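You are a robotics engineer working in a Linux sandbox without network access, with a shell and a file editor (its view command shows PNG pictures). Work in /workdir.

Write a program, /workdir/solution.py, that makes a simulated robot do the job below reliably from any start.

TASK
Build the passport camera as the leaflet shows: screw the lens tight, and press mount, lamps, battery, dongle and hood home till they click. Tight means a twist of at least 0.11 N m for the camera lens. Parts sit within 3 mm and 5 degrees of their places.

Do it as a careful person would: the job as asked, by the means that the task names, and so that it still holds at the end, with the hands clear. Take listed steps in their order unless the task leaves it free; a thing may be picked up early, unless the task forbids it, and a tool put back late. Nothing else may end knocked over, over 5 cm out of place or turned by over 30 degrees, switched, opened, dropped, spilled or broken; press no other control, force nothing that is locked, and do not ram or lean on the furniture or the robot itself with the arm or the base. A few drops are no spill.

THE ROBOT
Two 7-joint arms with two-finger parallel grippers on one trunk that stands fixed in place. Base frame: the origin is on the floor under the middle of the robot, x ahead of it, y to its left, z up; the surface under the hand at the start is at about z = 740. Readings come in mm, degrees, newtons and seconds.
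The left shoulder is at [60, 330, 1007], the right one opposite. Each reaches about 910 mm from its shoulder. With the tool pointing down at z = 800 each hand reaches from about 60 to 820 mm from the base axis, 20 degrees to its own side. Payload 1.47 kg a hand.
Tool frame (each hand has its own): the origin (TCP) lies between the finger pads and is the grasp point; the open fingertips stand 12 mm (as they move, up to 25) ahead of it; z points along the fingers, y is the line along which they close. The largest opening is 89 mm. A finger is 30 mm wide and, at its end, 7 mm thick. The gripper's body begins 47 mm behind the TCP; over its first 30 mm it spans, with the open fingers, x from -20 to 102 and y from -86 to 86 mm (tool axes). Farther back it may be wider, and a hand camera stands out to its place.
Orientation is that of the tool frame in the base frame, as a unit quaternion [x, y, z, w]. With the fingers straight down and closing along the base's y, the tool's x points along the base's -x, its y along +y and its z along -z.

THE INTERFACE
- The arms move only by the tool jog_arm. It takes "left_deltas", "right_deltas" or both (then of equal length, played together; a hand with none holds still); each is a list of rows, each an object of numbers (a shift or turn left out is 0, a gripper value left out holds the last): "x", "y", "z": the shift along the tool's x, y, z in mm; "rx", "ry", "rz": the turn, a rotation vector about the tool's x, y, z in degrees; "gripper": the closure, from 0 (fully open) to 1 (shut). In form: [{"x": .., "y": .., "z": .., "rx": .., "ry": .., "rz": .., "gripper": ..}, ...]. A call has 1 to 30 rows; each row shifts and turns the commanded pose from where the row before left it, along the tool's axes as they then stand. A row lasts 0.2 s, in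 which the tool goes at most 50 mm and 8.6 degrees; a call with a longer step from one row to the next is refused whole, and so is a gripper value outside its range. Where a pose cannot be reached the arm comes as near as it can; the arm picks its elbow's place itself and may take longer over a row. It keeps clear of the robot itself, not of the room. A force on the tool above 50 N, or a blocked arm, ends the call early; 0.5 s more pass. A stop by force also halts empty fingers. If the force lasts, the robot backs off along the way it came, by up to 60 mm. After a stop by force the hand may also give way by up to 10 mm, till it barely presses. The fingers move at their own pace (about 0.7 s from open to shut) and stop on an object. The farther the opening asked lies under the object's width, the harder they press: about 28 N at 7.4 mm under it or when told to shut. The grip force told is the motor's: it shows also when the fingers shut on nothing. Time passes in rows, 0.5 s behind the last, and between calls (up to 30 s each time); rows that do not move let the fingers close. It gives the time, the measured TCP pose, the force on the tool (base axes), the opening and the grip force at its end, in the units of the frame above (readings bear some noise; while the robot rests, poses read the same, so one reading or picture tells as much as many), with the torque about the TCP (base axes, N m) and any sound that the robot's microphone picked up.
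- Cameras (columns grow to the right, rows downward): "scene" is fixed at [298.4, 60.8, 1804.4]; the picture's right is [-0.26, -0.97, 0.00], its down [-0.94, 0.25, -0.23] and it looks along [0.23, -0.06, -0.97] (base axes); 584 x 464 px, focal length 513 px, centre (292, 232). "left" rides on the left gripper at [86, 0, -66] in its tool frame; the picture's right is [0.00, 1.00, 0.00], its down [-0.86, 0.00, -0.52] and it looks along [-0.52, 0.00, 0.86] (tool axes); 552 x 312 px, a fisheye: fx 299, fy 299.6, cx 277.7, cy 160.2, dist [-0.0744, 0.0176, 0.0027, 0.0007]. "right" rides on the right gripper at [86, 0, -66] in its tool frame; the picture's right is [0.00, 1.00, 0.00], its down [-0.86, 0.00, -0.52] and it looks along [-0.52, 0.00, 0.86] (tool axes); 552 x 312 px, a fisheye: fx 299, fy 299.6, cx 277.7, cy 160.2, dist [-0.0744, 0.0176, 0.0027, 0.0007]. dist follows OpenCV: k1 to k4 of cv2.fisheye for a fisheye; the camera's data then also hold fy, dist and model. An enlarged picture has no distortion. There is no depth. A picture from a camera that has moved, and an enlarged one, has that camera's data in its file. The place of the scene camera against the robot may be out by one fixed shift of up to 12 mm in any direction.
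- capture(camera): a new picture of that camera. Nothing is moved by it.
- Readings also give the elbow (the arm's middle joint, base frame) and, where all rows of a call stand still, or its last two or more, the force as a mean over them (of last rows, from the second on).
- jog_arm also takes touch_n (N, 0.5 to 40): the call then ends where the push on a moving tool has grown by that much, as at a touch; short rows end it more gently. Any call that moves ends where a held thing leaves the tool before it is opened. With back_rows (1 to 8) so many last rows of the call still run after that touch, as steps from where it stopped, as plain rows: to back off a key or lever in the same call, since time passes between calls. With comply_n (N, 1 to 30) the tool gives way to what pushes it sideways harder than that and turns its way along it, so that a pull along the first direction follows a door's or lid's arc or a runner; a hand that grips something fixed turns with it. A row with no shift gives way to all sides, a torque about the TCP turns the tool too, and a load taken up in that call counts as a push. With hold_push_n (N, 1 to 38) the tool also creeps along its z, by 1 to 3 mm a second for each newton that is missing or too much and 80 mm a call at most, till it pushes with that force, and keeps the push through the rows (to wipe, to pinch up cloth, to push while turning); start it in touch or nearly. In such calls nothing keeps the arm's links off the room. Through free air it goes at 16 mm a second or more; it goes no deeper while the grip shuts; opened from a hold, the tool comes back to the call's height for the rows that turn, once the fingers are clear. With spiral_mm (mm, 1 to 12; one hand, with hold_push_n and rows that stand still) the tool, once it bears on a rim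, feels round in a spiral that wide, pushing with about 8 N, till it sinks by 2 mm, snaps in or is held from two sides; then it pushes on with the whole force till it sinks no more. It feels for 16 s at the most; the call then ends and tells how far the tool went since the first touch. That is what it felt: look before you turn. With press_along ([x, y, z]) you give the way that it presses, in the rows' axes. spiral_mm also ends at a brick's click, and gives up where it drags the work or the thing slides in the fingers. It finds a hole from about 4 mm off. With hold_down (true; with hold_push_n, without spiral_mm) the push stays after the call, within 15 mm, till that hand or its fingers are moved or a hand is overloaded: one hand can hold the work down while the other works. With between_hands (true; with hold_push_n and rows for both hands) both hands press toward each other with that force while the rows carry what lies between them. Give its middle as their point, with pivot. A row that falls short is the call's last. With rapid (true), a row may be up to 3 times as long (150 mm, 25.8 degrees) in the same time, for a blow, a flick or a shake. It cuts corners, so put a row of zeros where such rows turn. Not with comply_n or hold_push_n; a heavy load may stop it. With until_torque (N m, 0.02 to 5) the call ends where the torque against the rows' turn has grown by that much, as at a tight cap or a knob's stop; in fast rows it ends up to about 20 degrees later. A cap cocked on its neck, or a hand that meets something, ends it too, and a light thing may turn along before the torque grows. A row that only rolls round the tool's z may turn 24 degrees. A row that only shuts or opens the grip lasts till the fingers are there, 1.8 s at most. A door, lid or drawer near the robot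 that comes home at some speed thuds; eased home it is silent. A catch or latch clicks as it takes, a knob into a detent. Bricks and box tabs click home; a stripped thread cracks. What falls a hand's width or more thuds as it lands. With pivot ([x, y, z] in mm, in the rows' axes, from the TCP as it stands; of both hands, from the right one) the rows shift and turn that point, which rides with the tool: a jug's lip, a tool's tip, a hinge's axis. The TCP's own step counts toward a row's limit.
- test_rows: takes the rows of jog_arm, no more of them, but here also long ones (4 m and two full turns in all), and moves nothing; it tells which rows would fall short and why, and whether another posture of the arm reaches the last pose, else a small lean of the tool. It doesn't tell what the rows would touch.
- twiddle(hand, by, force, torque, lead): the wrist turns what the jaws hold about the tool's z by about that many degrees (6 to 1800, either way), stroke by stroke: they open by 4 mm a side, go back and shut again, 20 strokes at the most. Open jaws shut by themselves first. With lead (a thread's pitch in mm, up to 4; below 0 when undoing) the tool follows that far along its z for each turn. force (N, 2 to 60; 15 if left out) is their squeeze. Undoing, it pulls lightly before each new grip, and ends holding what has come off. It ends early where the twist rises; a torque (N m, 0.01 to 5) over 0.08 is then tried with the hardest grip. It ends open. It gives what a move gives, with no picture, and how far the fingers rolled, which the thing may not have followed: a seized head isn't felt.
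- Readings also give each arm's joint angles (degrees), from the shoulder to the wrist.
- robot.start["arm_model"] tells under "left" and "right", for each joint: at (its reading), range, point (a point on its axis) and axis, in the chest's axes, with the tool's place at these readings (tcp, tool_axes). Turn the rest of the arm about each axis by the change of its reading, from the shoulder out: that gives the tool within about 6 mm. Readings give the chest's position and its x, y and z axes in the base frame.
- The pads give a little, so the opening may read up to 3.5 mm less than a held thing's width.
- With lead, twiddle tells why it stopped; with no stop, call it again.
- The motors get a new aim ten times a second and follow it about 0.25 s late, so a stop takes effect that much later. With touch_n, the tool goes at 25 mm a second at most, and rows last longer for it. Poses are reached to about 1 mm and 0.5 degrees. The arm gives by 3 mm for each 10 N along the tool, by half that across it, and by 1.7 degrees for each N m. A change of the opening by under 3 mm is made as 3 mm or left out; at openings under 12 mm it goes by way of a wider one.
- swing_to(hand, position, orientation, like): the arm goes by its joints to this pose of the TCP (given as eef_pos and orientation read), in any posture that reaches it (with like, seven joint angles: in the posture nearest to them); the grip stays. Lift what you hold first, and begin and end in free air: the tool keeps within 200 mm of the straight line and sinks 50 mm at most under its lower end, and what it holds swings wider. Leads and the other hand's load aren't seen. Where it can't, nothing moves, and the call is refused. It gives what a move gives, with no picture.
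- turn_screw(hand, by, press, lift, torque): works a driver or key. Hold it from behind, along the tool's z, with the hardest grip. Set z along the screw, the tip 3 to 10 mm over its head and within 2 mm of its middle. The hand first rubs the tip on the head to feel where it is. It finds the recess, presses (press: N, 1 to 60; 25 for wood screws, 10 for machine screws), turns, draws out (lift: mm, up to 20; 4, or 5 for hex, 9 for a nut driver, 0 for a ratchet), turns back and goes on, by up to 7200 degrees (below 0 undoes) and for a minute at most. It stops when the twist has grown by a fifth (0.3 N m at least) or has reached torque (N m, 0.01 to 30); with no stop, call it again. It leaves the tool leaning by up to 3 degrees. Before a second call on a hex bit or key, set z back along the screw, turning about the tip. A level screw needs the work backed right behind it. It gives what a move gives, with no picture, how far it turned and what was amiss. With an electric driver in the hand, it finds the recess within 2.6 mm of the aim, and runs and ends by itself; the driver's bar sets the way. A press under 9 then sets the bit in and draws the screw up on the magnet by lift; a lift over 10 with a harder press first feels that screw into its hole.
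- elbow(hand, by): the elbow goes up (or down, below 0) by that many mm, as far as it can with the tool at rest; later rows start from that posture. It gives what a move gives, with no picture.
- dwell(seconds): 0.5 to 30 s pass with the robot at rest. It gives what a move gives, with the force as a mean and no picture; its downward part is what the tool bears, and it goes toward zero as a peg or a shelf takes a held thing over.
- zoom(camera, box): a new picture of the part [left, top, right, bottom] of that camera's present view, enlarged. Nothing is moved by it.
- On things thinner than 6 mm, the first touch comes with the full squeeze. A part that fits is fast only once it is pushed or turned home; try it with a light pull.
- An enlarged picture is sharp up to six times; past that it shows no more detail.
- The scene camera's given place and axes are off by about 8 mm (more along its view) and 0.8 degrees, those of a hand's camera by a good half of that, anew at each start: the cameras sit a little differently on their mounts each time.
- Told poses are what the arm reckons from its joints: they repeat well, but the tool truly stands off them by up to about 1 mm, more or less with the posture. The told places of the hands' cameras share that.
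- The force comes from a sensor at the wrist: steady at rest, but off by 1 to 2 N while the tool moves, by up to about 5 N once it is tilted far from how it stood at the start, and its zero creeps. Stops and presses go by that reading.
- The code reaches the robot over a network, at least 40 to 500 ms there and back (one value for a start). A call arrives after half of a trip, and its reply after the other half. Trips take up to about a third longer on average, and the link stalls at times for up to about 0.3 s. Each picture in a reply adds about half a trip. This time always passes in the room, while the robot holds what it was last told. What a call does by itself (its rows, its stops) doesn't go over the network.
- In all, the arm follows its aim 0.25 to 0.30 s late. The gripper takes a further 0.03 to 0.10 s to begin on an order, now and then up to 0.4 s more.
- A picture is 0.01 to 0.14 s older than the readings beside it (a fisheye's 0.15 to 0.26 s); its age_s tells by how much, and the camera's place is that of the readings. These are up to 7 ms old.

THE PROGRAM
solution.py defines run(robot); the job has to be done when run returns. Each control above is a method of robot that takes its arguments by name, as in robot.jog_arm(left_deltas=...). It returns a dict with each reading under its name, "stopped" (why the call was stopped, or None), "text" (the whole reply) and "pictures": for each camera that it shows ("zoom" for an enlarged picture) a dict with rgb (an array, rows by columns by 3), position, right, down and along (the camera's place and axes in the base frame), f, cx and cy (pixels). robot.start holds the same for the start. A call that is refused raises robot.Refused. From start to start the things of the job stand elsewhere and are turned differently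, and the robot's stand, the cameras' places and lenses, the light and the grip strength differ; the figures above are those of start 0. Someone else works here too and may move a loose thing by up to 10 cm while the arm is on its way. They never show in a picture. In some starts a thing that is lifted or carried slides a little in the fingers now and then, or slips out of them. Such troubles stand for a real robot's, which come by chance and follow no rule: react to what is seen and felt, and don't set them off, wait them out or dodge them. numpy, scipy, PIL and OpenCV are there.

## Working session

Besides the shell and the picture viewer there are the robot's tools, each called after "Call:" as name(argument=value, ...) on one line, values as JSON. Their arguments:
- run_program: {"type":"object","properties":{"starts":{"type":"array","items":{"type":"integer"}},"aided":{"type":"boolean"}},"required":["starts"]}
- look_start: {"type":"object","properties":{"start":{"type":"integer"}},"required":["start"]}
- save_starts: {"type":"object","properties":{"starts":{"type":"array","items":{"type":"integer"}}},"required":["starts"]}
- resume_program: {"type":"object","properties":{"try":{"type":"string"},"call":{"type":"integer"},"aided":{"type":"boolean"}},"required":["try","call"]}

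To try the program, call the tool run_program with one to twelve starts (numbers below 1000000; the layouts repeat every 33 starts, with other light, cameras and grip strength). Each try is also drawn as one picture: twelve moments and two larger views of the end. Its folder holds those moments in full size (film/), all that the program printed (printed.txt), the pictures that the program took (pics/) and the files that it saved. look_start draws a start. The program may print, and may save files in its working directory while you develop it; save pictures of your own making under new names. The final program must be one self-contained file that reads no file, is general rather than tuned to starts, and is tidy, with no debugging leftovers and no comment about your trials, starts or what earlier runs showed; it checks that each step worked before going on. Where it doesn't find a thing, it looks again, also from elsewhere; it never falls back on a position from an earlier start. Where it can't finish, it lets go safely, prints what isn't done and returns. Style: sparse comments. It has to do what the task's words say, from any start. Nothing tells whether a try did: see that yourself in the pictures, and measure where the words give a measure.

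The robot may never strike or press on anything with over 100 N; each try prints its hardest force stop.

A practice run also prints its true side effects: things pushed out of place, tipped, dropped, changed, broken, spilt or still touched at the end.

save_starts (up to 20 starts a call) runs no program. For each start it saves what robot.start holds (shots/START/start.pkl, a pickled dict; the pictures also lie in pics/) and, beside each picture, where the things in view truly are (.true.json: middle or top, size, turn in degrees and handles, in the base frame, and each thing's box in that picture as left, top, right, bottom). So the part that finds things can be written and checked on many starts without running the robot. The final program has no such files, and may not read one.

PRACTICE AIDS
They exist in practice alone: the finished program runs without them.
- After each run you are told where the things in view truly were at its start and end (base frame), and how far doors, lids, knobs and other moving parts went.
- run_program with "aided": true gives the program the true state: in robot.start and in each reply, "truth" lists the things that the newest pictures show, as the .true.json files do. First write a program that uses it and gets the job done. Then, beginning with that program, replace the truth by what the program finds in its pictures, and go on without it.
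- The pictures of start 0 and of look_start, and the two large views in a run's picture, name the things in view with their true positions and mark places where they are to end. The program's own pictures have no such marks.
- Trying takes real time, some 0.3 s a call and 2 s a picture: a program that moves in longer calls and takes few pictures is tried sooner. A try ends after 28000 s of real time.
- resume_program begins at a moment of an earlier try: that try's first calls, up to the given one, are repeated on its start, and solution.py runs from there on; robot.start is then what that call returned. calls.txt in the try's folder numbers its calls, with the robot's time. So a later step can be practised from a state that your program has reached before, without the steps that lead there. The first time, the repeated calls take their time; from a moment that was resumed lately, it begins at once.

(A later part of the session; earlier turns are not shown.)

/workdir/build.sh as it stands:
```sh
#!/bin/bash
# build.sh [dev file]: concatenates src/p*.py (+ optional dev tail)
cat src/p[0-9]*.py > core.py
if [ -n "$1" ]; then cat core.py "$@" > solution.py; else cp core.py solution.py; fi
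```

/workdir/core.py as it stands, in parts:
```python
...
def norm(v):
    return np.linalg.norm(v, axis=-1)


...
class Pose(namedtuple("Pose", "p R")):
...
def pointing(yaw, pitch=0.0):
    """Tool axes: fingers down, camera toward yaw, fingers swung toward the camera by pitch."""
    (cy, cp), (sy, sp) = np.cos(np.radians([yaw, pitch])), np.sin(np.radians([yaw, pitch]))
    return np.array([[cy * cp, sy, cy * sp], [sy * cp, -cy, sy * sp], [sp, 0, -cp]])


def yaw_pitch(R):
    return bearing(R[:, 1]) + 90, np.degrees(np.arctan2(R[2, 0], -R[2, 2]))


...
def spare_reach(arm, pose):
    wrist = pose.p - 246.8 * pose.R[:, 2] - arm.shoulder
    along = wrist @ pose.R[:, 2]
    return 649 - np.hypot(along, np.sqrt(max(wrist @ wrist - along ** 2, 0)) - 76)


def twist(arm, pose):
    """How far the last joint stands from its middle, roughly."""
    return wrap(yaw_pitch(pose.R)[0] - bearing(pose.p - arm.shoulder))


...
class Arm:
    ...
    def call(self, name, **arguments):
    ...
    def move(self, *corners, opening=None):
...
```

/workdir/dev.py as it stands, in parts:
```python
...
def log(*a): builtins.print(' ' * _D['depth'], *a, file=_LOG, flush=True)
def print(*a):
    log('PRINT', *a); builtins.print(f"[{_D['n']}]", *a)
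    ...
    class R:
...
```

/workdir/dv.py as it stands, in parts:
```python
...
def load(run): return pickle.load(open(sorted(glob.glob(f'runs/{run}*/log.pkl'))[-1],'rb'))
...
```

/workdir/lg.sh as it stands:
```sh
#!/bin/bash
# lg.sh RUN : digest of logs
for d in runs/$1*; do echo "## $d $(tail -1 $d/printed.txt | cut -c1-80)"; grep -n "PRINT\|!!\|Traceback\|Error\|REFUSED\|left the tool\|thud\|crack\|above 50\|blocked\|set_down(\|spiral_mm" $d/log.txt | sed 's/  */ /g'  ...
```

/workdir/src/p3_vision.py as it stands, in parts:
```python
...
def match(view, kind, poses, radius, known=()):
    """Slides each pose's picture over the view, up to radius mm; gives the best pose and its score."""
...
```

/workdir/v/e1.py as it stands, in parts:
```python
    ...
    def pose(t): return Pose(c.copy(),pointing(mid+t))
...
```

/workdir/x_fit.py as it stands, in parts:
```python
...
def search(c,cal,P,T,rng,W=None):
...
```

```bash
cd /workdir && ls -la --time-style=full-iso runs/020_start1*/log.txt | cut -c25-; free -m; ls -la runs/020_start12/log.pkl; ./lg.sh 020_start16 200 30;  awk '/==== INSTALL lens/,/hood is not in its seat/' runs/020_start16/log.txt | grep -v "capture\|zoom\|^ *fit" | sed 's/  */ /g' | cut -c1-230 | tail -n +8 | head -90
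```

```text
 93772 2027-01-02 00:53:32.581596163 +0000 runs/020_start12/log.txt
 62274 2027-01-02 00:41:50.130493064 +0000 runs/020_start13/log.txt
 64506 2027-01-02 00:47:26.163175250 +0000 runs/020_start14/log.txt
 61943 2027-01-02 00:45:08.936121648 +0000 runs/020_start15/log.txt
 88645 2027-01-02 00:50:01.350629719 +0000 runs/020_start16/log.txt
 71944 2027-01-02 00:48:49.812863631 +0000 runs/020_start17/log.txt
 58738 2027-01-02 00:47:45.326883007 +0000 runs/020_start18/log.txt
 69640 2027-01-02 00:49:02.815089991 +0000 runs/020_start19/log.txt
               total        used        free      shared  buff/cache   available
Mem:            3984         331        3680          13         193        3653
Swap:              0           0           0
-rw-r--r-- 1 agent agent 83628777 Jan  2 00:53 runs/020_start12/log.pkl
## runs/020_start16 calls 556 time 1108.0
261: !! MOVED flash pod [740.0, -196.0, 750.0] yaw160.0 -> [705.0, -253.0, 750.0] yaw160.0 tilt0
264: !! MOVED flash pod [705.0, -253.0, 750.0] yaw160.0 -> [699.0, -263.0, 750.0] yaw160.0 tilt0
271: PRINT Looking again: the pod is not where it was
603: set_down( R <540.0,-288.0,745.9 yaw-0.0 z0.000>)
776: #434 854s L jog_arm 5r hold_push_n=32 => <638.0,-61.4,842.7 y-30 p15> w38.1 F[-1.9, 0.9, 2.5] heard: pop | 5 : the held thing left the tool
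777: #435 854s L jog_arm 5r hold_push_n=35 => <637.7,-61.3,842.3 y-30 p15> w41.1 F[-1.2, 0.4, 0.8] 1 : the held thing left the tool
781: #439 861s L jog_arm 5r => <641.9,-65.7,862.0 y-30 p15> w40.5 F[-1.0, 1.3, 3.0] 5 : the held thing left the tool
784: PRINT Looking again: the hood is not in its seat
831: PRINT Looking again: the hood is not where it was
910: PRINT Looking again: no way to take the hood
964: PRINT Looking again: the hood is not where it was
1041: PRINT Looking again: no way to take the hood
1090: PRINT Looking again: the hood is not where it was
1164: PRINT Looking again: the hood is not where it was
1170: PRINT Not done: fit the hood
 -> None lens<432.2,260.8,740.1 yaw-0.0 z1.000>TRUE [432.0, 261.0, 762.0] yaw92.0 tilt0 z[740.0, 784.0]
 choose -> (Plan(2.6 l <432.2,260.8,779.9 y-15 p0> w42 o56 -> <634.5,-60.6,778.6 yaw-30.0 z1.000>) True) 
 #366 652s L jog_arm 3r g56 => <432.8,261.7,829.7 y-15 p0> w55.5 F[-0.8, 0.9, 0.3] 
 #367 656s L jog_arm 14r touch_n=5 => <432.9,261.5,780.2 y-15 p0> w55.5 F[-0.6, 0.7, 0.3] 
 #368 657s L jog_arm 1r g34 => <432.8,261.5,780.4 y-15 p0> w42.0 F[-0.7, 0.6, 0.6] 
 -> (Plan(2.6 l <432.2,260.8,779.9 y-15 p0> w42 o56 -> <634.5,-60.6,778.6 yaw-30.0 z1.000>) True) 
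 insert( L <634.5,-60.6,778.6 yaw-30.0 z1.000> (-30.00 0.00 38.60))
 #369 662s L jog_arm 19r => <634.8,-60.7,835.9 y-46 p0> w42.0 F[-0.6, 0.7, -0.6] 
 sight( L (-30.00 0.00 38.60))
 -> <634.0,-60.4,778.7 yaw-30.3 z1.000> hold <-0.1,-0.0,40.6 y-15 p-0> at <634.7,-60.6,795.3 yaw-30.4 z1.000> TRUE [634.0, -60.0, 817.0] yaw62.0 tilt0 z[795.0, 839.0] housing <634.1,-90.4,740.0 yaw-90.1 z1.000> TRUE [634.0, -90.0,
 #371 663s L jog_arm 2r => <634.1,-60.4,833.1 y-46 p0> w42.0 F[-0.6, 0.7, -0.6] 
 #372 665s L jog_arm 7r touch_n=4.00 => <634.0,-60.1,823.6 y-46 p-0> w42.0 F[-0.6, 0.8, -0.6] 
 #373 666s L jog_arm 1r g49 => <634.2,-60.2,824.1 y-45 p-0> w48.9 F[-0.7, 1.0, 0.4] 
 #374 668s L jog_arm 5r => <634.6,-60.3,863.6 y-46 p-0> w48.9 F[-0.8, 0.9, 0.5] 
 press( lens (-30.00 0.00 38.60))
 #375 670s L jog_arm 6r g29 => <642.4,-68.2,874.9 y-45 p7> w28.8 F[-0.7, 0.8, 0.6] 
 #377 671s L jog_arm 2r => <643.2,-68.9,859.9 y-45 p7> w28.8 F[-0.5, 0.9, 0.3] 
 #378 673s L jog_arm 11r touch_n=4.00 => <642.5,-68.6,852.8 y-45 p7> w28.8 F[-1.1, 0.7, 1.2] 9 : TOUCH
 #379 675s L jog_arm 5r hold_push_n=5 => <642.3,-68.5,852.7 y-45 p7> w28.8 F[-0.3, 0.4, 5.1] 
 #380 676s L jog_arm 5r hold_push_n=2 => <642.4,-68.6,852.8 y-45 p7> w28.8 F[-0.8, 0.5, 2.8] 
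 #381 678s L jog_arm 5r => <642.7,-68.4,876.5 y-45 p7> w28.8 F[-0.6, 0.7, 0.3] 
 -> 3.68 
 screw( (-30.00 0.00 38.60))
 #382 680s L jog_arm 9r g56 => <633.7,-60.5,859.6 y-79 p0> w56.1 F[-1.1, 0.6, 0.1] 
 #384 681s L jog_arm 2r => <633.6,-60.5,855.6 y-79 p0> w56.1 F[-0.6, 0.6, 0.6] 
 #385 684s L jog_arm 13r touch_n=5 => <633.5,-60.4,809.4 y-79 p-0> w56.1 F[-0.5, 0.7, 0.4] 
 #386 686s L jog_arm 2r g54 => <633.4,-60.4,809.5 y-79 p-0> w52.8 F[-0.6, 0.7, 0.4] 
 #387 687s L jog_arm 1r g0 => <633.8,-60.4,809.5 y-79 p-0> w41.7 F[-0.7, 0.6, 0.3] heard: pop | 
 #388 688s L jog_arm 1r g54 => <633.8,-60.4,809.5 y-79 p-0> w54.0 F[-0.7, 0.7, 0.5] heard: snap | 
 #389 692s L jog_arm 16r g54 => <633.5,-60.0,809.5 y11 p-0> w54.0 F[-0.8, 0.7, 0.3] 
 #390 693s L jog_arm 1r g0 => <633.7,-60.5,809.8 y11 p-0> w41.7 F[-1.1, -1.8, 0.4] 
 #391 694s L jog_arm 1r g54 => <633.9,-59.9,809.8 y11 p-0> w54.0 F[-0.8, 0.9, 0.2] 
 #392 695s L jog_arm 2r g54 => <633.9,-60.0,809.8 y11 p-0> w54.0 F[-0.8, 0.8, 0.1] 
 #393 735s L twiddle by=600 force=3 torque=0.18 lead=1.00 => <633.9,-60.4,808.7 y-50 p-1> w62.7 F[-0.7, 0.7, 0.4] J[ 31 58 6 56 -6 67 -13] fingers rolled: 600.0 | strokes: 5
 #394 736s L jog_arm 1r g60 => <633.9,-60.4,808.7 y-50 p-1> w60.0 F[-0.7, 0.6, 0.4] 
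 #395 739s L jog_arm 12r g54 => <633.9,-61.2,810.3 y11 p0> w54.0 F[-0.7, 0.7, 0.4] 
 #396 777s L twiddle by=600 force=3 torque=0.18 lead=1.00 => <633.9,-60.8,809.9 y-53 p-0> w62.4 F[-0.7, 0.9, 0.4] J[ 30 57 8 57 -7 67 -16] fingers rolled: 468.0 | strokes: 5 | stopped: the twist at the wrist rose to the torque ask
 #397 778s L jog_arm 1r g60 => <633.9,-60.7,809.9 y-53 p-0> w59.1 F[-0.7, 1.0, 0.3] 
 #398 781s L jog_arm 13r g54 => <634.0,-60.9,810.2 y11 p-0> w54.3 F[-0.7, 1.0, 0.3] 
 #399 792s L twiddle by=600 force=3 torque=0.18 lead=1.00 => <634.5,-60.4,810.1 y7 p-0> w63.3 F[-0.7, 0.9, 0.4] J[36 57 -2 57 2 66 40] fingers rolled: 1.0 | strokes: 2 | stopped: the twist at the wrist rose to the torque asked for
 #400 794s L jog_arm 1r g60 => <634.4,-60.4,810.1 y7 p-0> w60.3 F[-0.8, 0.9, 0.4] 
 #401 796s L jog_arm 6r => <634.2,-60.1,865.4 y7 p-0> w60.3 F[-0.9, 0.7, 0.1] 
 press( lens (-30.00 0.00 38.60))
 #402 798s L jog_arm 8r g29 => <644.7,-63.3,873.2 y-15 p7> w29.1 F[-0.7, 0.9, 0.2] 
 #404 799s L jog_arm 2r => <645.5,-63.1,859.4 y-15 p7> w29.1 F[-0.8, 0.8, 0.4] 
 #405 802s L jog_arm 11r touch_n=4.00 => <646.2,-63.7,849.5 y-15 p7> w29.1 F[-0.6, 0.8, 1.4] 11 : TOUCH
 #406 803s L jog_arm 5r hold_push_n=5 => <646.1,-63.6,849.4 y-15 p8> w29.1 F[-0.6, 1.0, 4.9] 
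 #407 805s L jog_arm 5r hold_push_n=2 => <646.2,-63.7,849.4 y-15 p7> w29.1 F[-1.3, 1.3, 3.3] 
 #408 807s L jog_arm 5r => <646.3,-63.4,873.3 y-15 p7> w29.1 F[-0.5, 0.8, 0.4] 
 -> 0.28 
 ==== DONE lens TRUE [634.0, -60.0, 800.0] yaw66.0 tilt0 z[778.0, 822.0] want [634.4 -60.5 778.6] TRUE [634.0, -90.0, 760.0] yaw-90.0 tilt0 z[740.0, 781.0]
 ==== INSTALL hood [-30. 0. 75.] after call 408
 take( hood<774.1,239.6,740.0 yaw0.0 z1.000> (-30.00 0.00 75))
 choose -> (Plan(3.9 l <774.3,239.6,774.1 y0 p7> w51.6 o66 -> <634.4,-60.5,815.0 yaw-30.0 z1.000>) True) 
 #409 811s L jog_arm 17r g66 => <773.7,239.2,822.9 y0 p7> w65.1 F[-0.8, 1.0, 0.6] 
 examine( L hood<774.1,239.6,740.0 yaw0.0 z1.000>)
 -> None hood<773.9,238.4,740.1 yaw0.0 z1.000>TRUE [774.0, 239.0, 752.0] yaw19.0 tilt0 z[740.0, 764.0]
 choose -> (Plan(3.2 l <774.2,238.4,774.3 y0 p7> w51.6 o66 -> <634.4,-60.5,815.0 yaw-30.0 z1.000>) True) 
 #411 812s L jog_arm 3r g66 => <773.6,239.4,824.7 y0 p7> w65.1 F[-0.7, 0.7, 0.4] 
 #412 816s L jog_arm 14r touch_n=5 => <773.5,238.6,774.1 y0 p7> w65.1 F[-0.8, 0.9, 0.2] 
 #413 817s L jog_arm 1r g44 => <773.6,238.6,774.4 y0 p7> w50.7 F[-0.8, 0.9, 0.4] 
 -> (Plan(3.2 l <774.2,238.4,774.3 y0 p7> w51.6 o66 -> <634.4,-60.5,815.0 yaw-30.0 z1.000>) True) 
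 insert( L <634.4,-60.5,815.0 yaw-30.0 z1.000> (-30.00 0.00 75))
 #414 821s L jog_arm 18r => <633.4,-60.2,868.7 y-30 p7> w50.7 F[-0.8, 0.8, 0.0] 
 sight( L (-30.00 0.00 75))
 -> <634.3,-60.4,815.0 yaw-30.0 z1.000> hold <-3.1,-0.0,33.8 y0 p7> at <634.2,-60.7,834.8 yaw-30.0 z1.000> TRUE [634.0, -60.0, 846.0] yaw-11.0 tilt0 z[834.0, 858.0] housing <634.3,-90.4,740.0 yaw-90.1 z1.000> TRUE [634.0, -90.0, 7
 #416 822s L jog_arm 2r => <632.7,-59.5,864.7 y-30 p7> w50.7 F[-1.0, 0.7, 0.1] 
 #417 826s L jog_arm 14r touch_n=4.00 => <632.7,-60.0,850.3 y-30 p7> w50.7 F[-0.5, 0.5, 0.5] 12 : TOUCH
 #418 827s L jog_arm 5r hold_push_n=5 => <632.4,-59.9,850.3 y-30 p8> w50.7 F[1.9, -0.3, 4.2] 
 #419 829s L jog_arm 5r hold_push_n=8 => <632.6,-59.9,850.2 y-30 p8> w50.7 F[-0.4, 0.4, 7.9] 
 #420 830s L jog_arm 5r hold_push_n=14 => <632.9,-60.1,850.0 y-30 p8> w50.7 F[-1.8, 1.5, 14.9] 
 #421 832s L jog_arm 5r hold_push_n=20 => <632.6,-60.1,849.8 y-30 p9> w50.7 F[-0.5, 1.0, 19.8] 
 #422 834s L jog_arm 5r hold_push_n=2 => <632.7,-60.1,850.1 y-30 p8> w50.7 F[-0.2, 0.6, 3.9] 
 #423 835s L jog_arm 1r g58 => <632.4,-58.8,847.0 y-30 p7> w57.9 F[-0.8, 0.8, 0.2] 
 #424 836s L jog_arm 5r => <632.8,-59.5,879.2 y-30 p7> w57.9 F[-1.0, 0.9, 0.4] 
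 press( hood (-30.00 0.00 75))
 #425 838s L jog_arm 6r g40 => <642.1,-64.3,890.9 y-30 p14> w39.9 F[-0.6, 0.9, 0.3] 
 #427 839s L jog_arm 2r => <642.9,-66.2,878.8 y-30 p14> w39.9 F[-0.8, 0.8, 0.1] 
 #428 842s L jog_arm 13r touch_n=4.00 => <643.5,-66.7,867.5 y-30 p14> w39.9 F[-0.8, 0.9, 1.3] 12 : TOUCH
 #429 844s L jog_arm 5r hold_push_n=5 => <643.1,-66.2,867.2 y-30 p14> w39.9 F[-0.3, 0.4, 4.9] 
 #430 845s L jog_arm 5r hold_push_n=10 => <643.0,-66.0,866.8 y-30 p15> w40.5 F[-1.0, 0.2, 10.0] 
 #431 848s L jog_arm 5r hold_push_n=18 => <641.1,-69.3,864.2 y-30 p15> w38.1 F[-1.5, -2.1, 15.6] 
 #432 849s L jog_arm 5r hold_push_n=24 => <642.4,-67.3,863.3 y-30 p16> w38.4 F[-2.6, -2.3, 24.0] 
 #433 851s L jog_arm 5r hold_push_n=28 => <642.4,-67.0,863.0 y-30 p16> w39.3 F[-1.8, -3.2, 28.6] 
 #434 854s L jog_arm 5r hold_push_n=32 => <638.0,-61.4,842.7 y-30 p15> w38.1 F[-1.9, 0.9, 2.5] heard: pop | 5 : the held thing left the tool
 #435 854s L jog_arm 5r hold_push_n=35 => <637.7,-61.3,842.3 y-30 p15> w41.1 F[-1.2, 0.4, 0.8] 1 : the held thing left the tool
 #436 856s L jog_arm 5r hold_push_n=38 => <638.3,-62.5,840.8 y-30 p16> w41.1 F[-9.4, 6.4, 30.5] heard: snap | 
 #437 858s L jog_arm 5r hold_push_n=38 => <638.4,-62.8,840.5 y-30 p16> w42.0 F[-17.4, 12.0, 44.5] 
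 #438 860s L jog_arm 5r hold_push_n=2 => <640.7,-63.8,842.0 y-30 p14> w41.1 F[-9.5, 7.0, 11.7] 
 #439 861s L jog_arm 5r => <641.9,-65.7,862.0 y-30 p15> w40.5 F[-1.0, 1.3, 3.0] 5 : the held thing left the tool
```

```bash
cd /workdir && cat > t17.py <<'E'
import glob,re,sys
kind=sys.argv[1]
for d in sorted(sum([glob.glob(f'runs/{a}*') for a in sys.argv[2:]],[])):
    L=open(d+'/log.txt').read().split('\n');on=False
    for l in L:
        if re.match(rf'\s*press\( {kind} ',l): on=True;line=d[5:]+' ';p0=None;continue
        if on:
            m=re.search(r'(hold_push_n|touch_n)=([\d.]+) => <([-\d.]+),([-\d.]+),([\d.]+) y([-\d]+) p([-\d]+)> w([\d.]+)',l)
            if m:
                p=[float(m[i]) for i in (3,4,5)]
                if p0 is None: p0=p;line+=f"p{m[7]} "
                line+=f" {m[2][:2]}:{p[2]-p0[2]:.1f}/{((p[0]-p0[0])**2+(p[1]-p0[1])**2)**.5:.1f}/w{float(m[8]):.0f}"+''.join(re.findall('snap|pop',l))
            if re.match(r'\s*(->|SETBACK)',l): print(line,l.strip()[:12]);on=False
E
python t17.py hood 018 019 020; echo; python t17.py mount 018 019 020; ./lg.sh 020_start12 200 14
```

```text
019_start11 p-0  4.:0.0/0.0/w40 5:-0.2/0.4/w40 10:-0.3/0.5/w40 18:-0.2/0.7/w37 24:-1.3/0.7/w38snap 2:-0.8/1.0/w36 -> -0.11
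019_start8 p-0  4.:0.0/0.0/w40 5:-0.2/0.1/w40 10:-0.4/0.4/w40 18:-1.4/1.0/w38snap 2:-1.3/1.8/w40 -> 0.09
020_start12 p14  4.:0.0/0.0/w40 5:-0.3/0.2/w40 10:-0.6/0.5/w40 18:-1.7/1.0/w41 24:-7.3/0.8/w38snap 2:-6.2/0.9/w36 SETBACK in p
020_start12 p7  4.:0.0/0.0/w40 5:-0.3/0.2/w40 10:-0.7/0.1/w40 18:-1.9/1.8/w37 24:-3.2/2.1/w39snap 28:-3.5/1.8/w40 32:-13.4/2.1/w43 35:-25.1/1.3/w55 38:-48.1/5.1/w72 38:-43.7/1.7/w71 2:-36.3/1.1/w66 SETBACK in p
020_start12 p7  4.:0.0/0.0/w40 5:-0.2/0.1/w40 10:-0.4/0.4/w40 18:-3.2/2.6/w42 24:-9.2/1.1/w42 28:-23.4/2.4/w55 32:-47.1/5.7/w72 35:-47.6/4.8/w72 38:-42.7/3.3/w70 38:-47.3/2.1/w72 2:-43.5/2.2/w70 SETBACK in p
020_start15 p-0  4.:0.0/0.0/w40 5:-0.2/0.5/w40 10:-0.3/0.4/w41 18:-1.1/0.9/w37snap 2:-0.8/0.7/w36 -> -0.01
020_start16 p14  4.:0.0/0.0/w40 5:-0.3/0.6/w40 10:-0.7/0.9/w40 18:-3.3/3.5/w38 24:-4.2/1.3/w38 28:-4.5/1.1/w39 32:-24.8/7.6/w38pop 35:-25.2/7.9/w41 38:-26.7/6.7/w41snap 38:-27.0/6.4/w42 2:-25.5/4.0/w41 SETBACK in p
020_start17 p-0  4.:0.0/0.0/w40 5:-0.1/0.1/w40 10:-0.3/0.1/w40 18:-1.4/0.3/w40snap 2:-1.1/1.2/w40 -> -1.31
020_start18 p-0  4.:0.0/0.0/w40 5:-0.1/0.3/w40 10:-0.3/0.5/w40 18:-0.3/1.4/w37 24:-0.8/1.4/w38 28:-1.5/1.7/w38snap 2:-0.6/0.7/w36 -> 0.29
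020_start19 p-0  4.:0.0/0.0/w40 5:-0.1/0.1/w40 10:-0.3/0.2/w40 18:-0.6/0.0/w41 24:-1.4/0.6/w38snap 2:-0.9/0.3/w37 -> -0.11

019_start10 p0  4.:0.0/0.0/w19 5:-0.2/0.3/w19 10:-0.2/0.2/w19 18:-0.4/0.3/w19 24:-0.5/0.3/w20 28:-1.5/0.5/w20snap 2:-1.3/1.9/w19 -> 0.41
019_start4 p0  4.:0.0/0.0/w19 5:-0.1/0.2/w19 10:-0.2/0.7/w19 18:-0.8/0.6/w20 24:-1.5/0.4/w20snap 2:-1.4/2.3/w19 -> -0.59
020_start13 p-0  4.:0.0/0.0/w18 5:-0.1/0.2/w18 10:-0.2/0.1/w18 18:-0.4/0.3/w19 24:-0.7/0.6/w19 28:-1.6/0.9/w20snap 2:-1.3/1.0/w18 -> 0.31
020_start14 p0  4.:0.0/0.0/w18 5:-0.1/0.7/w18 10:-0.1/0.5/w18 18:-0.3/0.6/w19 24:-0.7/0.6/w19 28:-1.4/0.4/w20snap 2:-1.2/1.1/w18 -> -0.09
020_start15 p-0  4.:0.0/0.0/w18 5:-0.3/0.7/w18 10:-0.3/0.7/w18 18:-0.5/0.9/w19 24:-0.6/0.6/w19 28:-1.5/0.6/w20snap 2:-1.3/0.2/w18 -> 0.21
020_start17 p-0  4.:0.0/0.0/w18 5:-0.1/0.2/w18 10:-0.2/0.2/w18 18:-0.4/0.1/w19 24:-1.1/0.4/w19snap 2:-0.9/0.7/w18 -> -0.69
020_start19 p0  4.:0.0/0.0/w19 5:-0.1/0.4/w19 10:-0.2/0.5/w19 18:-0.4/0.2/w20 24:-1.7/0.7/w20snap 2:-1.5/0.5/w19 -> 0.11
## runs/020_start12 calls 609 time 1221.2
525: set_down( L <500.0,-40.0,740.0 yaw-30.0 z1.000>)
560: PRINT Looking again: the right hand did not get there
629: PRINT Looking again: the right hand did not get there
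750: #424 842s R jog_arm 5r => <699.7,-47.6,881.2 y0 p14> w40.0 F[-0.2, 0.2, -0.2] 4 : the held thing left the tool
753: PRINT Looking again: the hood is not in its seat
825: !! MOVED camera housing [692.0, -18.0, 760.0] yaw89.0 -> [689.0, -19.0, 760.0] yaw87.0 tilt0
859: #473 940s R jog_arm 5r hold_push_n=32 => <698.1,-48.0,852.1 y0 p9> w43.2 F[-1.1, 0.4, 3.0] 5 : the held thing left the tool
862: #476 946s R jog_arm 5r hold_push_n=38 => <698.3,-48.8,821.8 y0 p11> w70.7 F[-4.7, -0.5, 9.4] 5 : the arm was blocked
864: !! MOVED lens hood [689.0, -49.0, 827.0] yaw90.0 -> [696.0, -49.0, 830.0] yaw89.0 tilt8
865: #478 949s R jog_arm 5r => <699.3,-47.9,849.5 y0 p10> w36.7 F[-1.2, 1.7, -0.9] 5 : the held thing left the tool
868: PRINT Looking again: the hood is not in its seat
870: !! MOVED lens mount [689.0, -50.0, 781.0] yaw87.0 -> [688.0, -49.0, 778.0] yaw86.0 tilt0
871: !! MOVED camera lens [692.0, -50.0, 804.0] yaw-158.0 -> [688.0, -49.0, 802.0] yaw-159.0 tilt0
872: !! MOVED lens hood [696.0, -49.0, 830.0] yaw89.0 -> [688.0, -49.0, 828.0] yaw89.0 tilt0
```

```bash
cd /workdir && f(){ sed -n "$2" runs/020_start$1/log.txt | grep -v "^ *fit \|zoom\|capture" | sed 's/  */ /g' | cut -c1-${3:-250}; echo; }; f 12 545,561p; f 12 615,630p; f 13 238,275p; f 13 634,645p
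```

```text
 insert( R <691.6,-46.6,778.6 yaw-15.0 z1.000> (-30.00 0.00 38.60))
 #294 547s R jog_arm 14r => <692.0,-46.9,833.7 y30 p0> w41.6 F[-0.4, 0.0, -1.3] J[175 -81 -93 52 -81 93 17] 
 sight( R (-30.00 0.00 38.60))
 -> <690.9,-47.0,777.9 yaw-14.9 z1.000> hold <-0.7,0.0,39.8 y45 p0> at <691.4,-47.2,793.9 yaw-14.9 z1.000> TRUE [692.0, -47.0, 817.0] yaw-162.0 tilt0 z[795.0, 839.0] housing <691.7,-17.0,740.0 yaw88.7 z1.000> TRUE [692.0, -18.0, 760.0] yaw89.0 tilt0 
 #296 548s R jog_arm 2r => <692.2,-46.5,829.7 y30 p0> w41.6 F[-0.4, 0.4, -1.1] J[175 -81 -94 52 -81 92 17] 
 #297 550s R jog_arm 7r touch_n=4.00 => <692.1,-46.6,823.1 y30 p-0> w41.6 F[-0.9, -0.6, 2.0] J[175 -82 -94 53 -81 92 18] 
 #298 551s R jog_arm 1r g49 => <691.6,-46.2,821.2 y30 p-0> w48.8 F[-0.2, 0.3, -0.7] J[175 -82 -94 53 -81 92 18] 
 #299 553s R jog_arm 6r => <691.7,-49.0,859.4 y30 p0> w48.8 F[-0.1, 0.4, -0.8] J[176 -79 -93 51 -79 95 17] 
 press( lens (-30.00 0.00 38.60))
 #300 555s R jog_arm 6r g29 => <691.6,-50.6,869.8 y30 p0> w28.8 F[0.0, -0.1, -0.3] J[176 -78 -93 50 -79 96 17] right hand out of reach, approached as far as the arm can: row 1 (row 1: joint 1 at its end (1 is at the shoulder); short by 4.0 mm and 0.0
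 SETBACK in press: the right hand did not get there
 PRINT Looking again: the right hand did not get there
 empty_hands()

 #333 611s R jog_arm 1r g0 => <691.3,-47.4,810.1 y-21 p0> w41.6 F[-0.5, 0.4, -0.2] 
 #334 612s R jog_arm 1r g54 => <691.4,-47.4,810.2 y-21 p0> w53.6 F[-0.5, 0.3, -0.3] 
 #335 616s R jog_arm 16r g54 => <691.3,-47.2,810.1 y69 p0> w53.6 F[-0.4, -0.2, -0.1] 
 #336 618s R jog_arm 1r g0 => <691.5,-47.3,810.1 y69 p0> w41.6 F[-0.2, 0.0, -0.1] 
 #337 619s R jog_arm 1r g54 => <691.5,-47.3,810.1 y69 p0> w53.6 F[-0.3, 0.0, -0.1] 
 #338 620s R jog_arm 2r g54 => <691.5,-47.3,810.1 y69 p0> w53.6 F[-0.2, 0.0, -0.1] 
 #339 660s R twiddle by=600 force=3 torque=0.18 lead=1.00 => <691.6,-47.5,808.6 y9 p-0> w61.6 F[-0.5, 0.2, -0.3] J[20 56 7 58 -7 66 18] fingers rolled: 600.0 | strokes: 5
 #340 661s R jog_arm 1r g60 => <691.6,-47.5,808.6 y9 p-0> w61.6 F[-0.4, 0.2, -0.5] 
 #341 664s R jog_arm 12r g54 => <692.3,-47.5,809.9 y69 p-0> w53.6 F[-0.3, -0.1, -0.5] 
 #342 682s R twiddle by=600 force=3 torque=0.18 lead=1.00 => <691.4,-47.4,809.8 y-141 p-0> w41.9 F[0.4, 0.1, -0.2] J[ 34 58 -20 58 18 67 157] heard: pop | fingers rolled: 390.0 | strokes: 3 | stopped: it has come off its thread and is still held
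 #343 683s R jog_arm 1r g60 => <691.4,-47.3,809.7 y-141 p-0> w59.9 F[-0.2, 0.0, -0.4] J[ 34 58 -20 58 18 67 157] heard: snap
 #344 685s R jog_arm 13r => <691.7,-46.9,808.9 y-176 p-0> w59.9 F[-0.2, 0.3, -0.2] J[ 54 87 -94 54 90 95 176] right hand out of reach, approached as far as the arm can: row 7 (row 7: joint 7 at its end (1 is at the shoulder); short by 0.0 mm and 5.0 
 #345 686s R jog_arm 20r g54 => <690.6,-47.9,809.2 y-176 p-0> w54.0 F[-0.1, 0.3, -0.4] J[ 55 87 -94 55 90 95 175] right hand out of reach, approached as far as the arm can: row 2 (row 2: joint 7 at its end (1 is at the shoulder); short by 1.0 mm and 
 SETBACK in screw: the right hand did not get there
 PRINT Looking again: the right hand did not get there
 empty_hands()

 examine( R pod<670.0,-263.3,740.0 yaw0.0 z1.000>)
 -> None pod<669.4,-262.4,740.0 yaw0.0 z1.000>TRUE [669.0, -262.0, 750.0] yaw64.0 tilt0 z[740.0, 761.0]
 choose -> (Plan(4.6 r <667.9,-262.8,777.3 y15 p30> w18.9 o33 -> <697.5,138.2,766.0 yaw30.0 z1.000>) True) 
 #139 248s R jog_arm 3r g33 => <667.2,-261.8,826.8 y15 p30> w32.8 F[-0.9, -1.0, 1.1] J[ 148 -32 -145 118 -50 9 26] 
 #140 251s R jog_arm 14r touch_n=5 => <667.6,-262.2,777.1 y15 p30> w32.8 F[-0.9, -0.9, 0.7] J[ 146 -42 -145 113 -74 10 45] 
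 #141 252s R jog_arm 1r g11 => <667.6,-262.2,777.4 y15 p30> w18.9 F[-0.8, -0.9, 0.9] J[ 146 -42 -145 113 -74 10 45] 
 -> (Plan(4.6 r <667.9,-262.8,777.3 y15 p30> w18.9 o33 -> <697.5,138.2,766.0 yaw30.0 z1.000>) True) 
 insert( R <697.5,138.2,766.0 yaw30.0 z1.000> (12.43 42.43 26))
 #142 257s R jog_arm 19r => <695.4,115.1,828.7 y43 p30> w18.9 F[-0.4, -1.5, 0.2] J[ 175 -92 -88 68 -103 63 22] right hand out of reach, approached as far as the arm can: row 17 (row 17: joint 1 at its end (1 is at the shoulder); short by 10.0 mm and 
 SETBACK in insert: the right hand did not get there
 PRINT Looking again: the right hand did not get there
 empty_hands()
 #143 258s R jog_arm 5r => <695.1,115.3,853.9 y43 p30> w18.9 F[-0.9, -1.4, 0.3] J[175 -88 -89 68 -99 63 22] 
 put_aside( R)
 set_down( R <380.0,260.0,740.0 yaw45.0 z1.000>)
 #144 260s R jog_arm 17r => <479.3,213.9,854.9 y55 p30> w18.9 F[-0.6, -1.0, 0.6] J[ 176 -85 -89 96 -105 67 41] right hand out of reach, approached as far as the arm can: row 8 (row 8: joint 1 at its end (1 is at the shoulder); short by 5.0 mm and 0.0
 SETBACK in set_down: the right hand did not get there
 SETBACK in put_aside: the right hand did not get there
 #145 267s R jog_arm 30r touch_n=4.00 => <478.8,213.7,795.1 y55 p30> w18.9 F[-0.6, -1.2, 0.2] J[ 176 -92 -92 97 -112 65 42] 
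 #146 270s R jog_arm 12r touch_n=4.00 => <478.9,214.2,777.6 y55 p30> w18.9 F[-0.4, -1.3, 0.5] J[ 176 -96 -92 96 -115 66 42] 12 : TOUCH
 #147 271s R jog_arm 1r g33 => <478.9,214.2,777.6 y55 p30> w32.8 F[-0.5, -1.2, -0.3] J[ 176 -95 -92 96 -115 66 42] 
 #148 273s R jog_arm 5r => <478.8,214.0,812.2 y55 p30> w32.8 F[-0.3, -1.0, -0.1] J[ 175 -94 -88 97 -113 69 41] 
 prepare()
 survey()
 park( R)
 #149 275s R jog_arm 30r => <480.2,212.8,911.4 y55 p30> w32.8 F[-0.7, -1.0, 0.1] J[176 -73 -91 95 -92 63 40] right hand out of reach, approached as far as the arm can: row 5 (row 5: joint 1 at its end (1 is at the shoulder); short by 19.0 mm and 0.0 
 #150 276s R jog_arm 1r => <480.2,212.7,910.9 y55 p30> w32.8 F[-0.5, -1.2, -0.2] J[176 -73 -91 95 -92 63 40] 
 SETBACK in park: the right hand did not get there
 #151 278s L jog_arm 7r => <331.9,530.7,1039.7 y30 p-0> w0.0 F[-0.2, 0.4, -0.3] 
 #152 swing_to position=(405.00 160.00 1080.00) REFUSED
 SETBACK in survey: swing_to was refused: it found no way there; nothing moved
 PRINT Looking again: swing_to was refused: it found no way there; nothing moved
 empty_hands()
 prepare()
 survey()
 park( R)

 ==== DONE pod TRUE [588.0, 157.0, 777.0] yaw-8.0 tilt0 z[766.0, 787.0] want [588. 156.5 766. ] TRUE [653.0, 141.0, 760.0] yaw-77.0 tilt0 z[740.0, 781.0]
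 ==== INSTALL battery [88. 30. 26.] after call 332
 take( battery<484.8,-64.2,740.0 yaw0.0 z1.000> (88.00 30.00 26))
 choose -> (Plan(4.9 l <484.8,-64.2,775.7 y-90 p7> w34 o48 -> <702.4,62.0,766.0 yaw103.1 z1.000>) True) 
 park( R)
 #333 610s R jog_arm 30r => <327.4,-529.4,959.7 y-30 p-0> w25.7 F[0.6, 0.1, -0.1] 
 #334 616s L jog_arm 27r g48 => <483.3,-65.0,828.4 y-90 p7> w47.6 F[0.0, 0.8, -1.0] 
 #335 618s L jog_arm 2r g48 => <483.3,-65.2,828.5 y-90 p7> w47.6 F[0.1, 0.7, -0.5] 
 #336 618s L jog_arm 2r g48 => <483.3,-65.2,828.5 y-90 p7> w47.6 F[0.1, 0.6, -0.6] 
 SETBACK in take: the left hand did not get there
 PRINT Looking again: the left hand did not get there
 empty_hands()
```

```bash
cd /workdir && cat > t18.py <<'E'
import pickle,glob,sys,numpy as np
for d in sorted(sum([glob.glob(f'runs/{a}*') for a in sys.argv[1:]],[])):
    try: R=pickle.load(open(d+'/log.pkl','rb'))['recs']
    except Exception: continue
    out={'left':[], 'right':[]}
    for r in R:
        if r['name'] in('examine','sight'):
            a=r['args'][0][1]; j=a['joints']
            out[a['hand']].append(f"{j[0]:.0f},{j[1]:.0f},{j[2]:.0f}" if len(sys.argv)<3 else f"{j[2]:.0f}")
    for h in out: print(d[5:],h[0],' '.join(out[h]))
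E
python t18.py 020_start12; python t18.py 020 019; python - <<'E'
import pickle,numpy as np
s=pickle.load(open('/workdir/shots/0/start.pkl','rb'))
for h in ('right',):
    m=s['arm_model'][h]
    print(m if not isinstance(m,dict) else '\n'.join(f"{k}: {v}" for k,v in m.items()))
E
```

```text
020_start12 l 33,35,-19 37,56,-8 22,46,-8 37,56,-7 19,13,-10 29,54,3 5,48,-16 25,52,2
020_start12 r 25,53,-19 32,51,-15 5,56,-22 34,58,-15 32,20,-29 32,55,-21 18,41,-22 35,55,-12 20,32,-23 31,49,-18 42,19,-17 37,44,-11 25,8,-24 33,41,-14 41,17,-10 34,41,-10 33,22,2 47,54,-19 2,51,-7 66,60,-44 159,-39,-118 175,-81,-93 46,33,-2 32,44,-12 18,50,8 28,43,-7 28,44,-7 18,54,-10 13,48,17 11,54,26 15,43,13 16,44,13 7,54,10
019_start10 l -26 -11 -18 -114 -143 -35 -6 22 -14 -32 -50 -61 5 2 7 2 8 -4 10
019_start10 r -5 -1 -13 -15 10 10 13 3 3 12 -2 9 4 4 10 0 0 11 -4 -2 17 7 7 16 11 -12 -51 17
019_start11 l -25 -13 -28 -26 -27 -18 -20 -11 -1 -1
019_start11 r -14 -18 -21 -15 6 -0 1 1 1 23 1 24 24 21 19 -0 26 30 24 34 29 44 43 27 13 14 15 16 -26
019_start4 l -24 -15 -21 -4 -10 -5 -0 -5 -1 20 5 14 41 -13 -9
019_start4 r -18 -20 -11 -4 -17 -7 -8 -2 -5 -1 -12 2 -4 3 -21 20
019_start8 l -15 -23 -26 -19 -18 -24 -5 6 -4 16 3 14
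019_start8 r -7 1 -10 -12 -2 -4 0 -11 -11 2 -14 -14 4 -2 1 8 -9 -9 13 -14 -14 12 4 4 15 -12 44
020_start12 l -19 -8 -8 -7 -10 3 -16 2
020_start12 r -19 -15 -22 -15 -29 -21 -22 -12 -23 -18 -17 -11 -24 -14 -10 -10 2 -19 -7 -44 -118 -93 -2 -12 8 -7 -7 -10 17 26 13 13 10
020_start14 l -15 -24 -33 -22 -26 -19 -27 -22 -10 1
020_start14 r -24 5 5 18 12 11 14 20 20 18 8 21 18 18 20 18 18 20 22 17 4 4 19 18 41 18 22 56
020_start15 l -19 -37 -48 -35 -50 7 11 5 5 16 7 12 -5 5
020_start15 r -9 -12 -11 -17 -9 -6 -17 -11 -15 -5 -23 -20 -6 -10 -9 -4 -25 -24 -14 -11 -6 -20 63
020_start16 l -17 6 -11 -5 -8 3 -4 5
020_start16 r -6 -1 -17 -15 -7 -9 -10 2 6 -3 -3 6 -6 -6 10 -1 -1 10 -7 -7 11 12 11 10 3 -41 44 37 25 38 123 -14 4 3 15
020_start17 l -23 -33 -9 -30 -12 -9 -16 -23 -18 -0 -6 -15 -18 0 0 -3 4
020_start17 r -13 -10 -2 -3 2 -5 -5 8 4 5 -10 -10 8 -8 -8 9 5 7 14 12 12 15 33 132 150
020_start18 l -25 5 -5 8 -10 1 10 -16 14 4 -1 5 5 13 67 47
020_start18 r -18 -3 -7 1 -16 -9 -25 -14 -22 -11 -15 -13 -11 -25 -26 -36
020_start19 l -23 -20 -37 -24 -22 -17 -14 -2 -6 13 13 5 16 16 2 14 3 13 -28 -28 -14 -1 10
020_start19 r -10 -116 17 13 15 15 12 3 12 22 25 5 -12 -3 -14
at: [79.62, -15.47, -59.12, 120.01, -14.16, 68.65, -153.38]
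range: [[-175.0, 175.0], [-116.0, 118.0], [-175.0, 175.0], [-3.0, 181.0], [-175.0, 175.0], [-95.0, 178.0], [-175.0, 175.0]]
point: [[60.0, -330.0, 0.0], [60.0, -330.0, 0.0], [45.9, -406.9, 282.4], [94.9, -389.4, 289.6], [412.9, -250.8, 235.1], [412.9, -250.8, 235.1], [480.8, -216.6, 138.1]]
axis: [[0.0, 0.0, 1.0], [-0.9836, 0.1802, 0.0], [-0.0481, -0.2623, 0.9638], [-0.3557, 0.9061, 0.2289], [0.8323, 0.4186, -0.3635], [-0.4489, 0.8936, 0.001], [0.0001, 0.0012, -1.0]]
slides: [False, False, False, False, False, False, False]
tcp: [480.9, -216.4, -11.7]
tool_axes: [[-1.0, -0.0011, -0.0001], [-0.0011, 1.0, 0.0012], [0.0001, 0.0012, -1.0]]
```

```bash
cd /workdir && cat > v/x1.py <<'E'

def run(robot):
    import builtins
    out=open('log.txt','w')
    def P(*a): builtins.print(*a,file=out,flush=True)
    np.set_printoptions(precision=0,suppress=True,linewidth=200)
    s=Counter(); L,R=Arm(robot,'left',s),Arm(robot,'right',s)
    L.swing(Pose(np.array([330,530,1000.]),pointing(30)))
    def neutral(): return Pose(np.array([520,-280,1000.]),pointing(0))
    LIKE=[5,15,0,70,0,55,5]
    def swing():
        t=R.call('dwell',seconds=.5)['time_s']
        r=R.call('swing_to',hand='right',position=neutral().p.tolist(),orientation=Rotation.from_matrix(neutral().R).as_quat().tolist(),like=LIKE); R.aim=neutral()
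        P('  swing',R.joints,round(r['time_s']-t,1))
    rng=np.random.default_rng(1)
    poses=[]
    while len(poses)<70:
        far=len(poses)%2
        p=np.array([rng.uniform(400,750),rng.uniform(-120,200),860]) if far else np.array([rng.uniform(350,850),rng.uniform(-540,0),860])
        q=Pose(p,pointing(rng.uniform(-90,110),rng.choice([0,0,0,7,14,22,30,38,-14,-38,52])))
        if spare_reach(R,q)>15 and abs(twist(R,q))<100-0.7*abs(yaw_pitch(q.R)[1]): poses.append(q)
    for variant in (0,1):
        swing(); flips=0
        for q in poses:
            note=''
            if variant and abs(R.joints[2])>20:
                t=R.call('dwell',seconds=.5)['time_s']; p=R.pose.p
                try:
                    r=R.call('elbow',hand='right',by=200); note=f"elbow->{R.joints[:3]} {r['time_s']-t:.1f}s moved {norm(R.pose.p-p):.1f} {r['stopped']}"
                except Setback as e: note=str(e)
            try: R.move(q)
            except Setback as e: note+=' FAIL'
            P(variant,q.p,np.array(yaw_pitch(q.R)),R.joints,note)
            if abs(R.joints[2])>90 or 'FAIL' in note:
                flips+=1
                try: R.move(neutral())
                except Setback: P('  fail to neutral')
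                P('  at neutral',R.joints,R.pose.p)
                swing()
        print(variant,flips)
E
./build.sh v/x1.py
```

```text
(no output)
```

Call:
run_program(starts=[0])

```text
start 0: the program ran to its end; ended at 731 s after 232 calls; force stops 0; side effects: none; picture: runs/021_start0/film.png
truly, at the start (base frame, mm): camera housing middle [619.0, 20.0, 760.0], turned -93.0 degrees; sensor board middle [661.0, 229.0, 756.0], turned -90.0 degrees; lens filter middle [764.0, 160.0, 745.0], turned -23.0 degrees; lens mount middle [802.0, 279.0, 747.0], turned -115.0 degrees; camera lens middle [488.0, 400.0, 762.0], turned -179.0 degrees; lens hood middle [684.0, 438.0, 752.0], turned -8.0 degrees; iris emitter middle [633.0, -265.0, 750.0], turned -179.0 degrees; flash pod middle [605.0, -322.0, 750.0], turned 2.0 degrees; flash pod middle [497.0, -65.0, 750.0], turned -152.0 degrees; flash pod middle [431.0, -70.0, 750.0], turned -15.0 degrees; iris emitter middle [615.0, -196.0, 750.0], turned 93.0 degrees; flash pod middle [495.0, 22.0, 750.0], turned -169.0 degrees; flash pod middle [487.0, -286.0, 750.0], turned -30.0 degrees; flash pod middle [504.0, -226.0, 750.0], turned -75.0 degrees; camera battery middle [685.0, -156.0, 751.0], turned -24.0 degrees; signing dongle middle [424.0, -147.0, 746.0], turned -130.0 degrees
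truly, at the end (base frame, mm): camera housing middle [619.0, 20.0, 760.0], turned -93.0 degrees; sensor board middle [661.0, 229.0, 756.0], turned -90.0 degrees; lens filter middle [764.0, 160.0, 745.0], turned -23.0 degrees; lens mount middle [802.0, 279.0, 747.0], turned -115.0 degrees; camera lens middle [488.0, 400.0, 762.0], turned -179.0 degrees; lens hood middle [684.0, 438.0, 752.0], turned -8.0 degrees; iris emitter middle [633.0, -265.0, 750.0], turned -179.0 degrees; flash pod middle [605.0, -322.0, 750.0], turned 2.0 degrees; flash pod middle [497.0, -65.0, 750.0], turned -152.0 degrees; flash pod middle [431.0, -70.0, 750.0], turned -15.0 degrees; iris emitter middle [615.0, -196.0, 750.0], turned 93.0 degrees; flash pod middle [495.0, 22.0, 750.0], turned -169.0 degrees; flash pod middle [487.0, -286.0, 750.0], turned -30.0 degrees; flash pod middle [504.0, -226.0, 750.0], turned -75.0 degrees; camera battery middle [685.0, -156.0, 751.0], turned -24.0 degrees; signing dongle middle [424.0, -147.0, 746.0], turned -130.0 degrees
0 5
1 2
```

```bash
cd /workdir; grep -c elbow runs/021_start0/log.txt; grep -n -B2 -A2 "FAIL\|at neutral" runs/021_start0/log.txt | cut -c1-170 | head -70; echo; grep "elbow" runs/021_start0/log.txt | sed 's/.*\] elbow/elbow/' | cut -c1-150 | head -14
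```

```text
30
20-0 [ 533. -298.  860.] [-16.  38.] [  72.   20.  -56.  128.  148.  -11. -111.] 
21-0 [438. -55. 860.] [-33.   0.] [  23.   36.   21.   87.  166.  -60. -100.] 
22:0 [ 507. -229.  860.] [104.   7.] [ -31.   85.  102.  104.   97.  -95. -175.]  FAIL
23:  at neutral [ -33.   48.   78.   77.  133.  -90. -140.] [ 520. -280. 1000.]
24-  swing [  7.  -2.  -1. 114.   0.  68.   6.] 4.7
25-0 [671. 133. 860.] [62. 38.] [ 15.  50.  27.  81.   0.  19. -35.] 
--
34-0 [ 602. -531.  860.] [ 9. 30.] [ -6.  18. -16. 121.  54.  24. -76.] 
35-0 [500. 119. 860.] [-1. 52.] [ 87.  58. -37.  74. 151. -39. -88.] 
36:0 [ 653. -105.  860.] [36. 14.] [   6.   81.   93.   33.   91.  -84. -176.]  FAIL
37:  at neutral [ -32.   48.   77.   77.  134.  -90. -140.] [ 519. -280. 1000.]
38-  swing [  3.  -3.   3. 114.   0.  68.   6.] 5.2
39-0 [ 666. -112.  860.] [-1.  7.] [18. 35.  4. 88. -6. 51. 25.] 
--
51-0 [550.  99. 860.] [-59.   0.] [ 72.  53. -50.  72.  40.  72.  80.] 
52-0 [ 360. -496.  860.] [-47.  14.] [ 121.   27. -143.  162.   23.   29.    4.] 
53:  at neutral [ 130.    5. -126.  114.    4.   68.    3.] [ 520. -280. 1001.]
54-  swing [ 15.  -2.  -9. 114.  -0.  68.   6.] 3.6
55-0 [545.  28. 860.] [87.  0.] [ 28.  32.  10.  92.  -6.  57. -46.] 
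--
61-0 [408. -99. 860.] [103.   0.] [-50.  -6.  84. 137.   8.  44. -75.] 
62-0 [673. -29. 860.] [-20.  52.] [-88. -83. 102.  99.  58.  28.  34.] 
63:  at neutral [-87. -31.  79. 113.  31.  76. -18.] [ 520. -281.  999.]
64-  swing [  0.  -2.   6. 114.   0.  68.   6.] 3.0
65-0 [423. -67. 860.] [-35. -14.] [ 18.   9.  13. 125.  14.  53.  57.] 
--
77-0 [497. 172. 860.] [13. 38.] [ 98.  44. -50. 107.  11.  15.  42.] 
78-0 [ 437. -278.  860.] [-15.   7.] [ 139.   17. -129.  150.   19.   36.   10.] 
79:  at neutral [ 134.    4. -130.  114.    3.   68.    4.] [ 520. -281. 1000.]
80-  swing [ 15.  -2.  -8. 114.  -0.  68.   7.] 3.6
81-0 [554.  82. 860.] [-14.  14.] [ 41.  34.   2.  90. -17.  49.  67.] 
--
101-1 [ 533. -298.  860.] [-16.  38.] [  72.   20.  -57.  127.  152.  -11. -116.] elbow->[28. 27.  7.] 1.5s moved 0.7 None
102-1 [438. -55. 860.] [-33.   0.] [ 20.  37.  24.  87. 164. -60. -98.] elbow->[ 74.  18. -52.] 1.9s moved 0.7 None
103:1 [ 507. -229.  860.] [104.   7.] [ -31.   85.  102.  104.   97.  -95. -175.] elbow->[20. 37. 24.] 1.2s moved 0.0 None FAIL
104:  at neutral [ -32.   48.   78.   77.  134.  -90. -141.] [ 520. -280. 1000.]
105-  swing [ 21.  -2. -14. 114.  -1.  68.   7.] 5.1
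106-1 [671. 133. 860.] [62. 38.] [ 21.  49.  20.  81.  12.  20. -42.] 
--
115-1 [ 602. -531.  860.] [ 9. 30.] [-14.  17.  -8. 122.  50.  22. -74.] elbow->[ 49.  41. -23.] 1.4s moved 0.2 None
116-1 [500. 119. 860.] [-1. 52.] [ 87.  57. -36.  75. 148. -39. -86.] 
117:1 [ 653. -105.  860.] [36. 14.] [   8.   74.   69.   33.  115.  -77. -176.] elbow->[ 77.  53. -16.] 1.5s moved 0.5 None FAIL
118:  at neutral [ -30.   42.   67.   76.  142.  -86. -146.] [ 519. -280. 1000.]
119-  swing [-10.  -3.  16. 114.   1.  68.   6.] 5.1
120-1 [ 666. -112.  860.] [-1.  7.] [  7.  36.  17.  87. -16.  52.  30.] 

elbow->[ 28.  32. -16.] 2.5s moved 1.1 None
elbow->[42. 39. 17.] 1.4s moved 0.3 None
elbow->[21. 15. 26.] 1.5s moved 0.7 None
elbow->[ 47.  29. -24.] 1.2s moved 0.0 None
elbow->[28. 27.  7.] 1.5s moved 0.7 None
elbow->[ 74.  18. -52.] 1.9s moved 0.7 None
elbow->[20. 37. 24.] 1.2s moved 0.0 None FAIL
elbow->[ 74.  19. -32.] 1.3s moved 0.0 None
elbow->[ 42.  30. -24.] 1.4s moved 0.2 None
elbow->[-8. 22. 33.] 2.2s moved 0.5 None
elbow->[ 98.   9. -65.] 1.4s moved 0.6 None
elbow->[ 49.  41. -23.] 1.4s moved 0.2 None
elbow->[ 77.  53. -16.] 1.5s moved 0.5 None FAIL
elbow->[18. 39. 19.] 1.4s moved 0.2 None
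```

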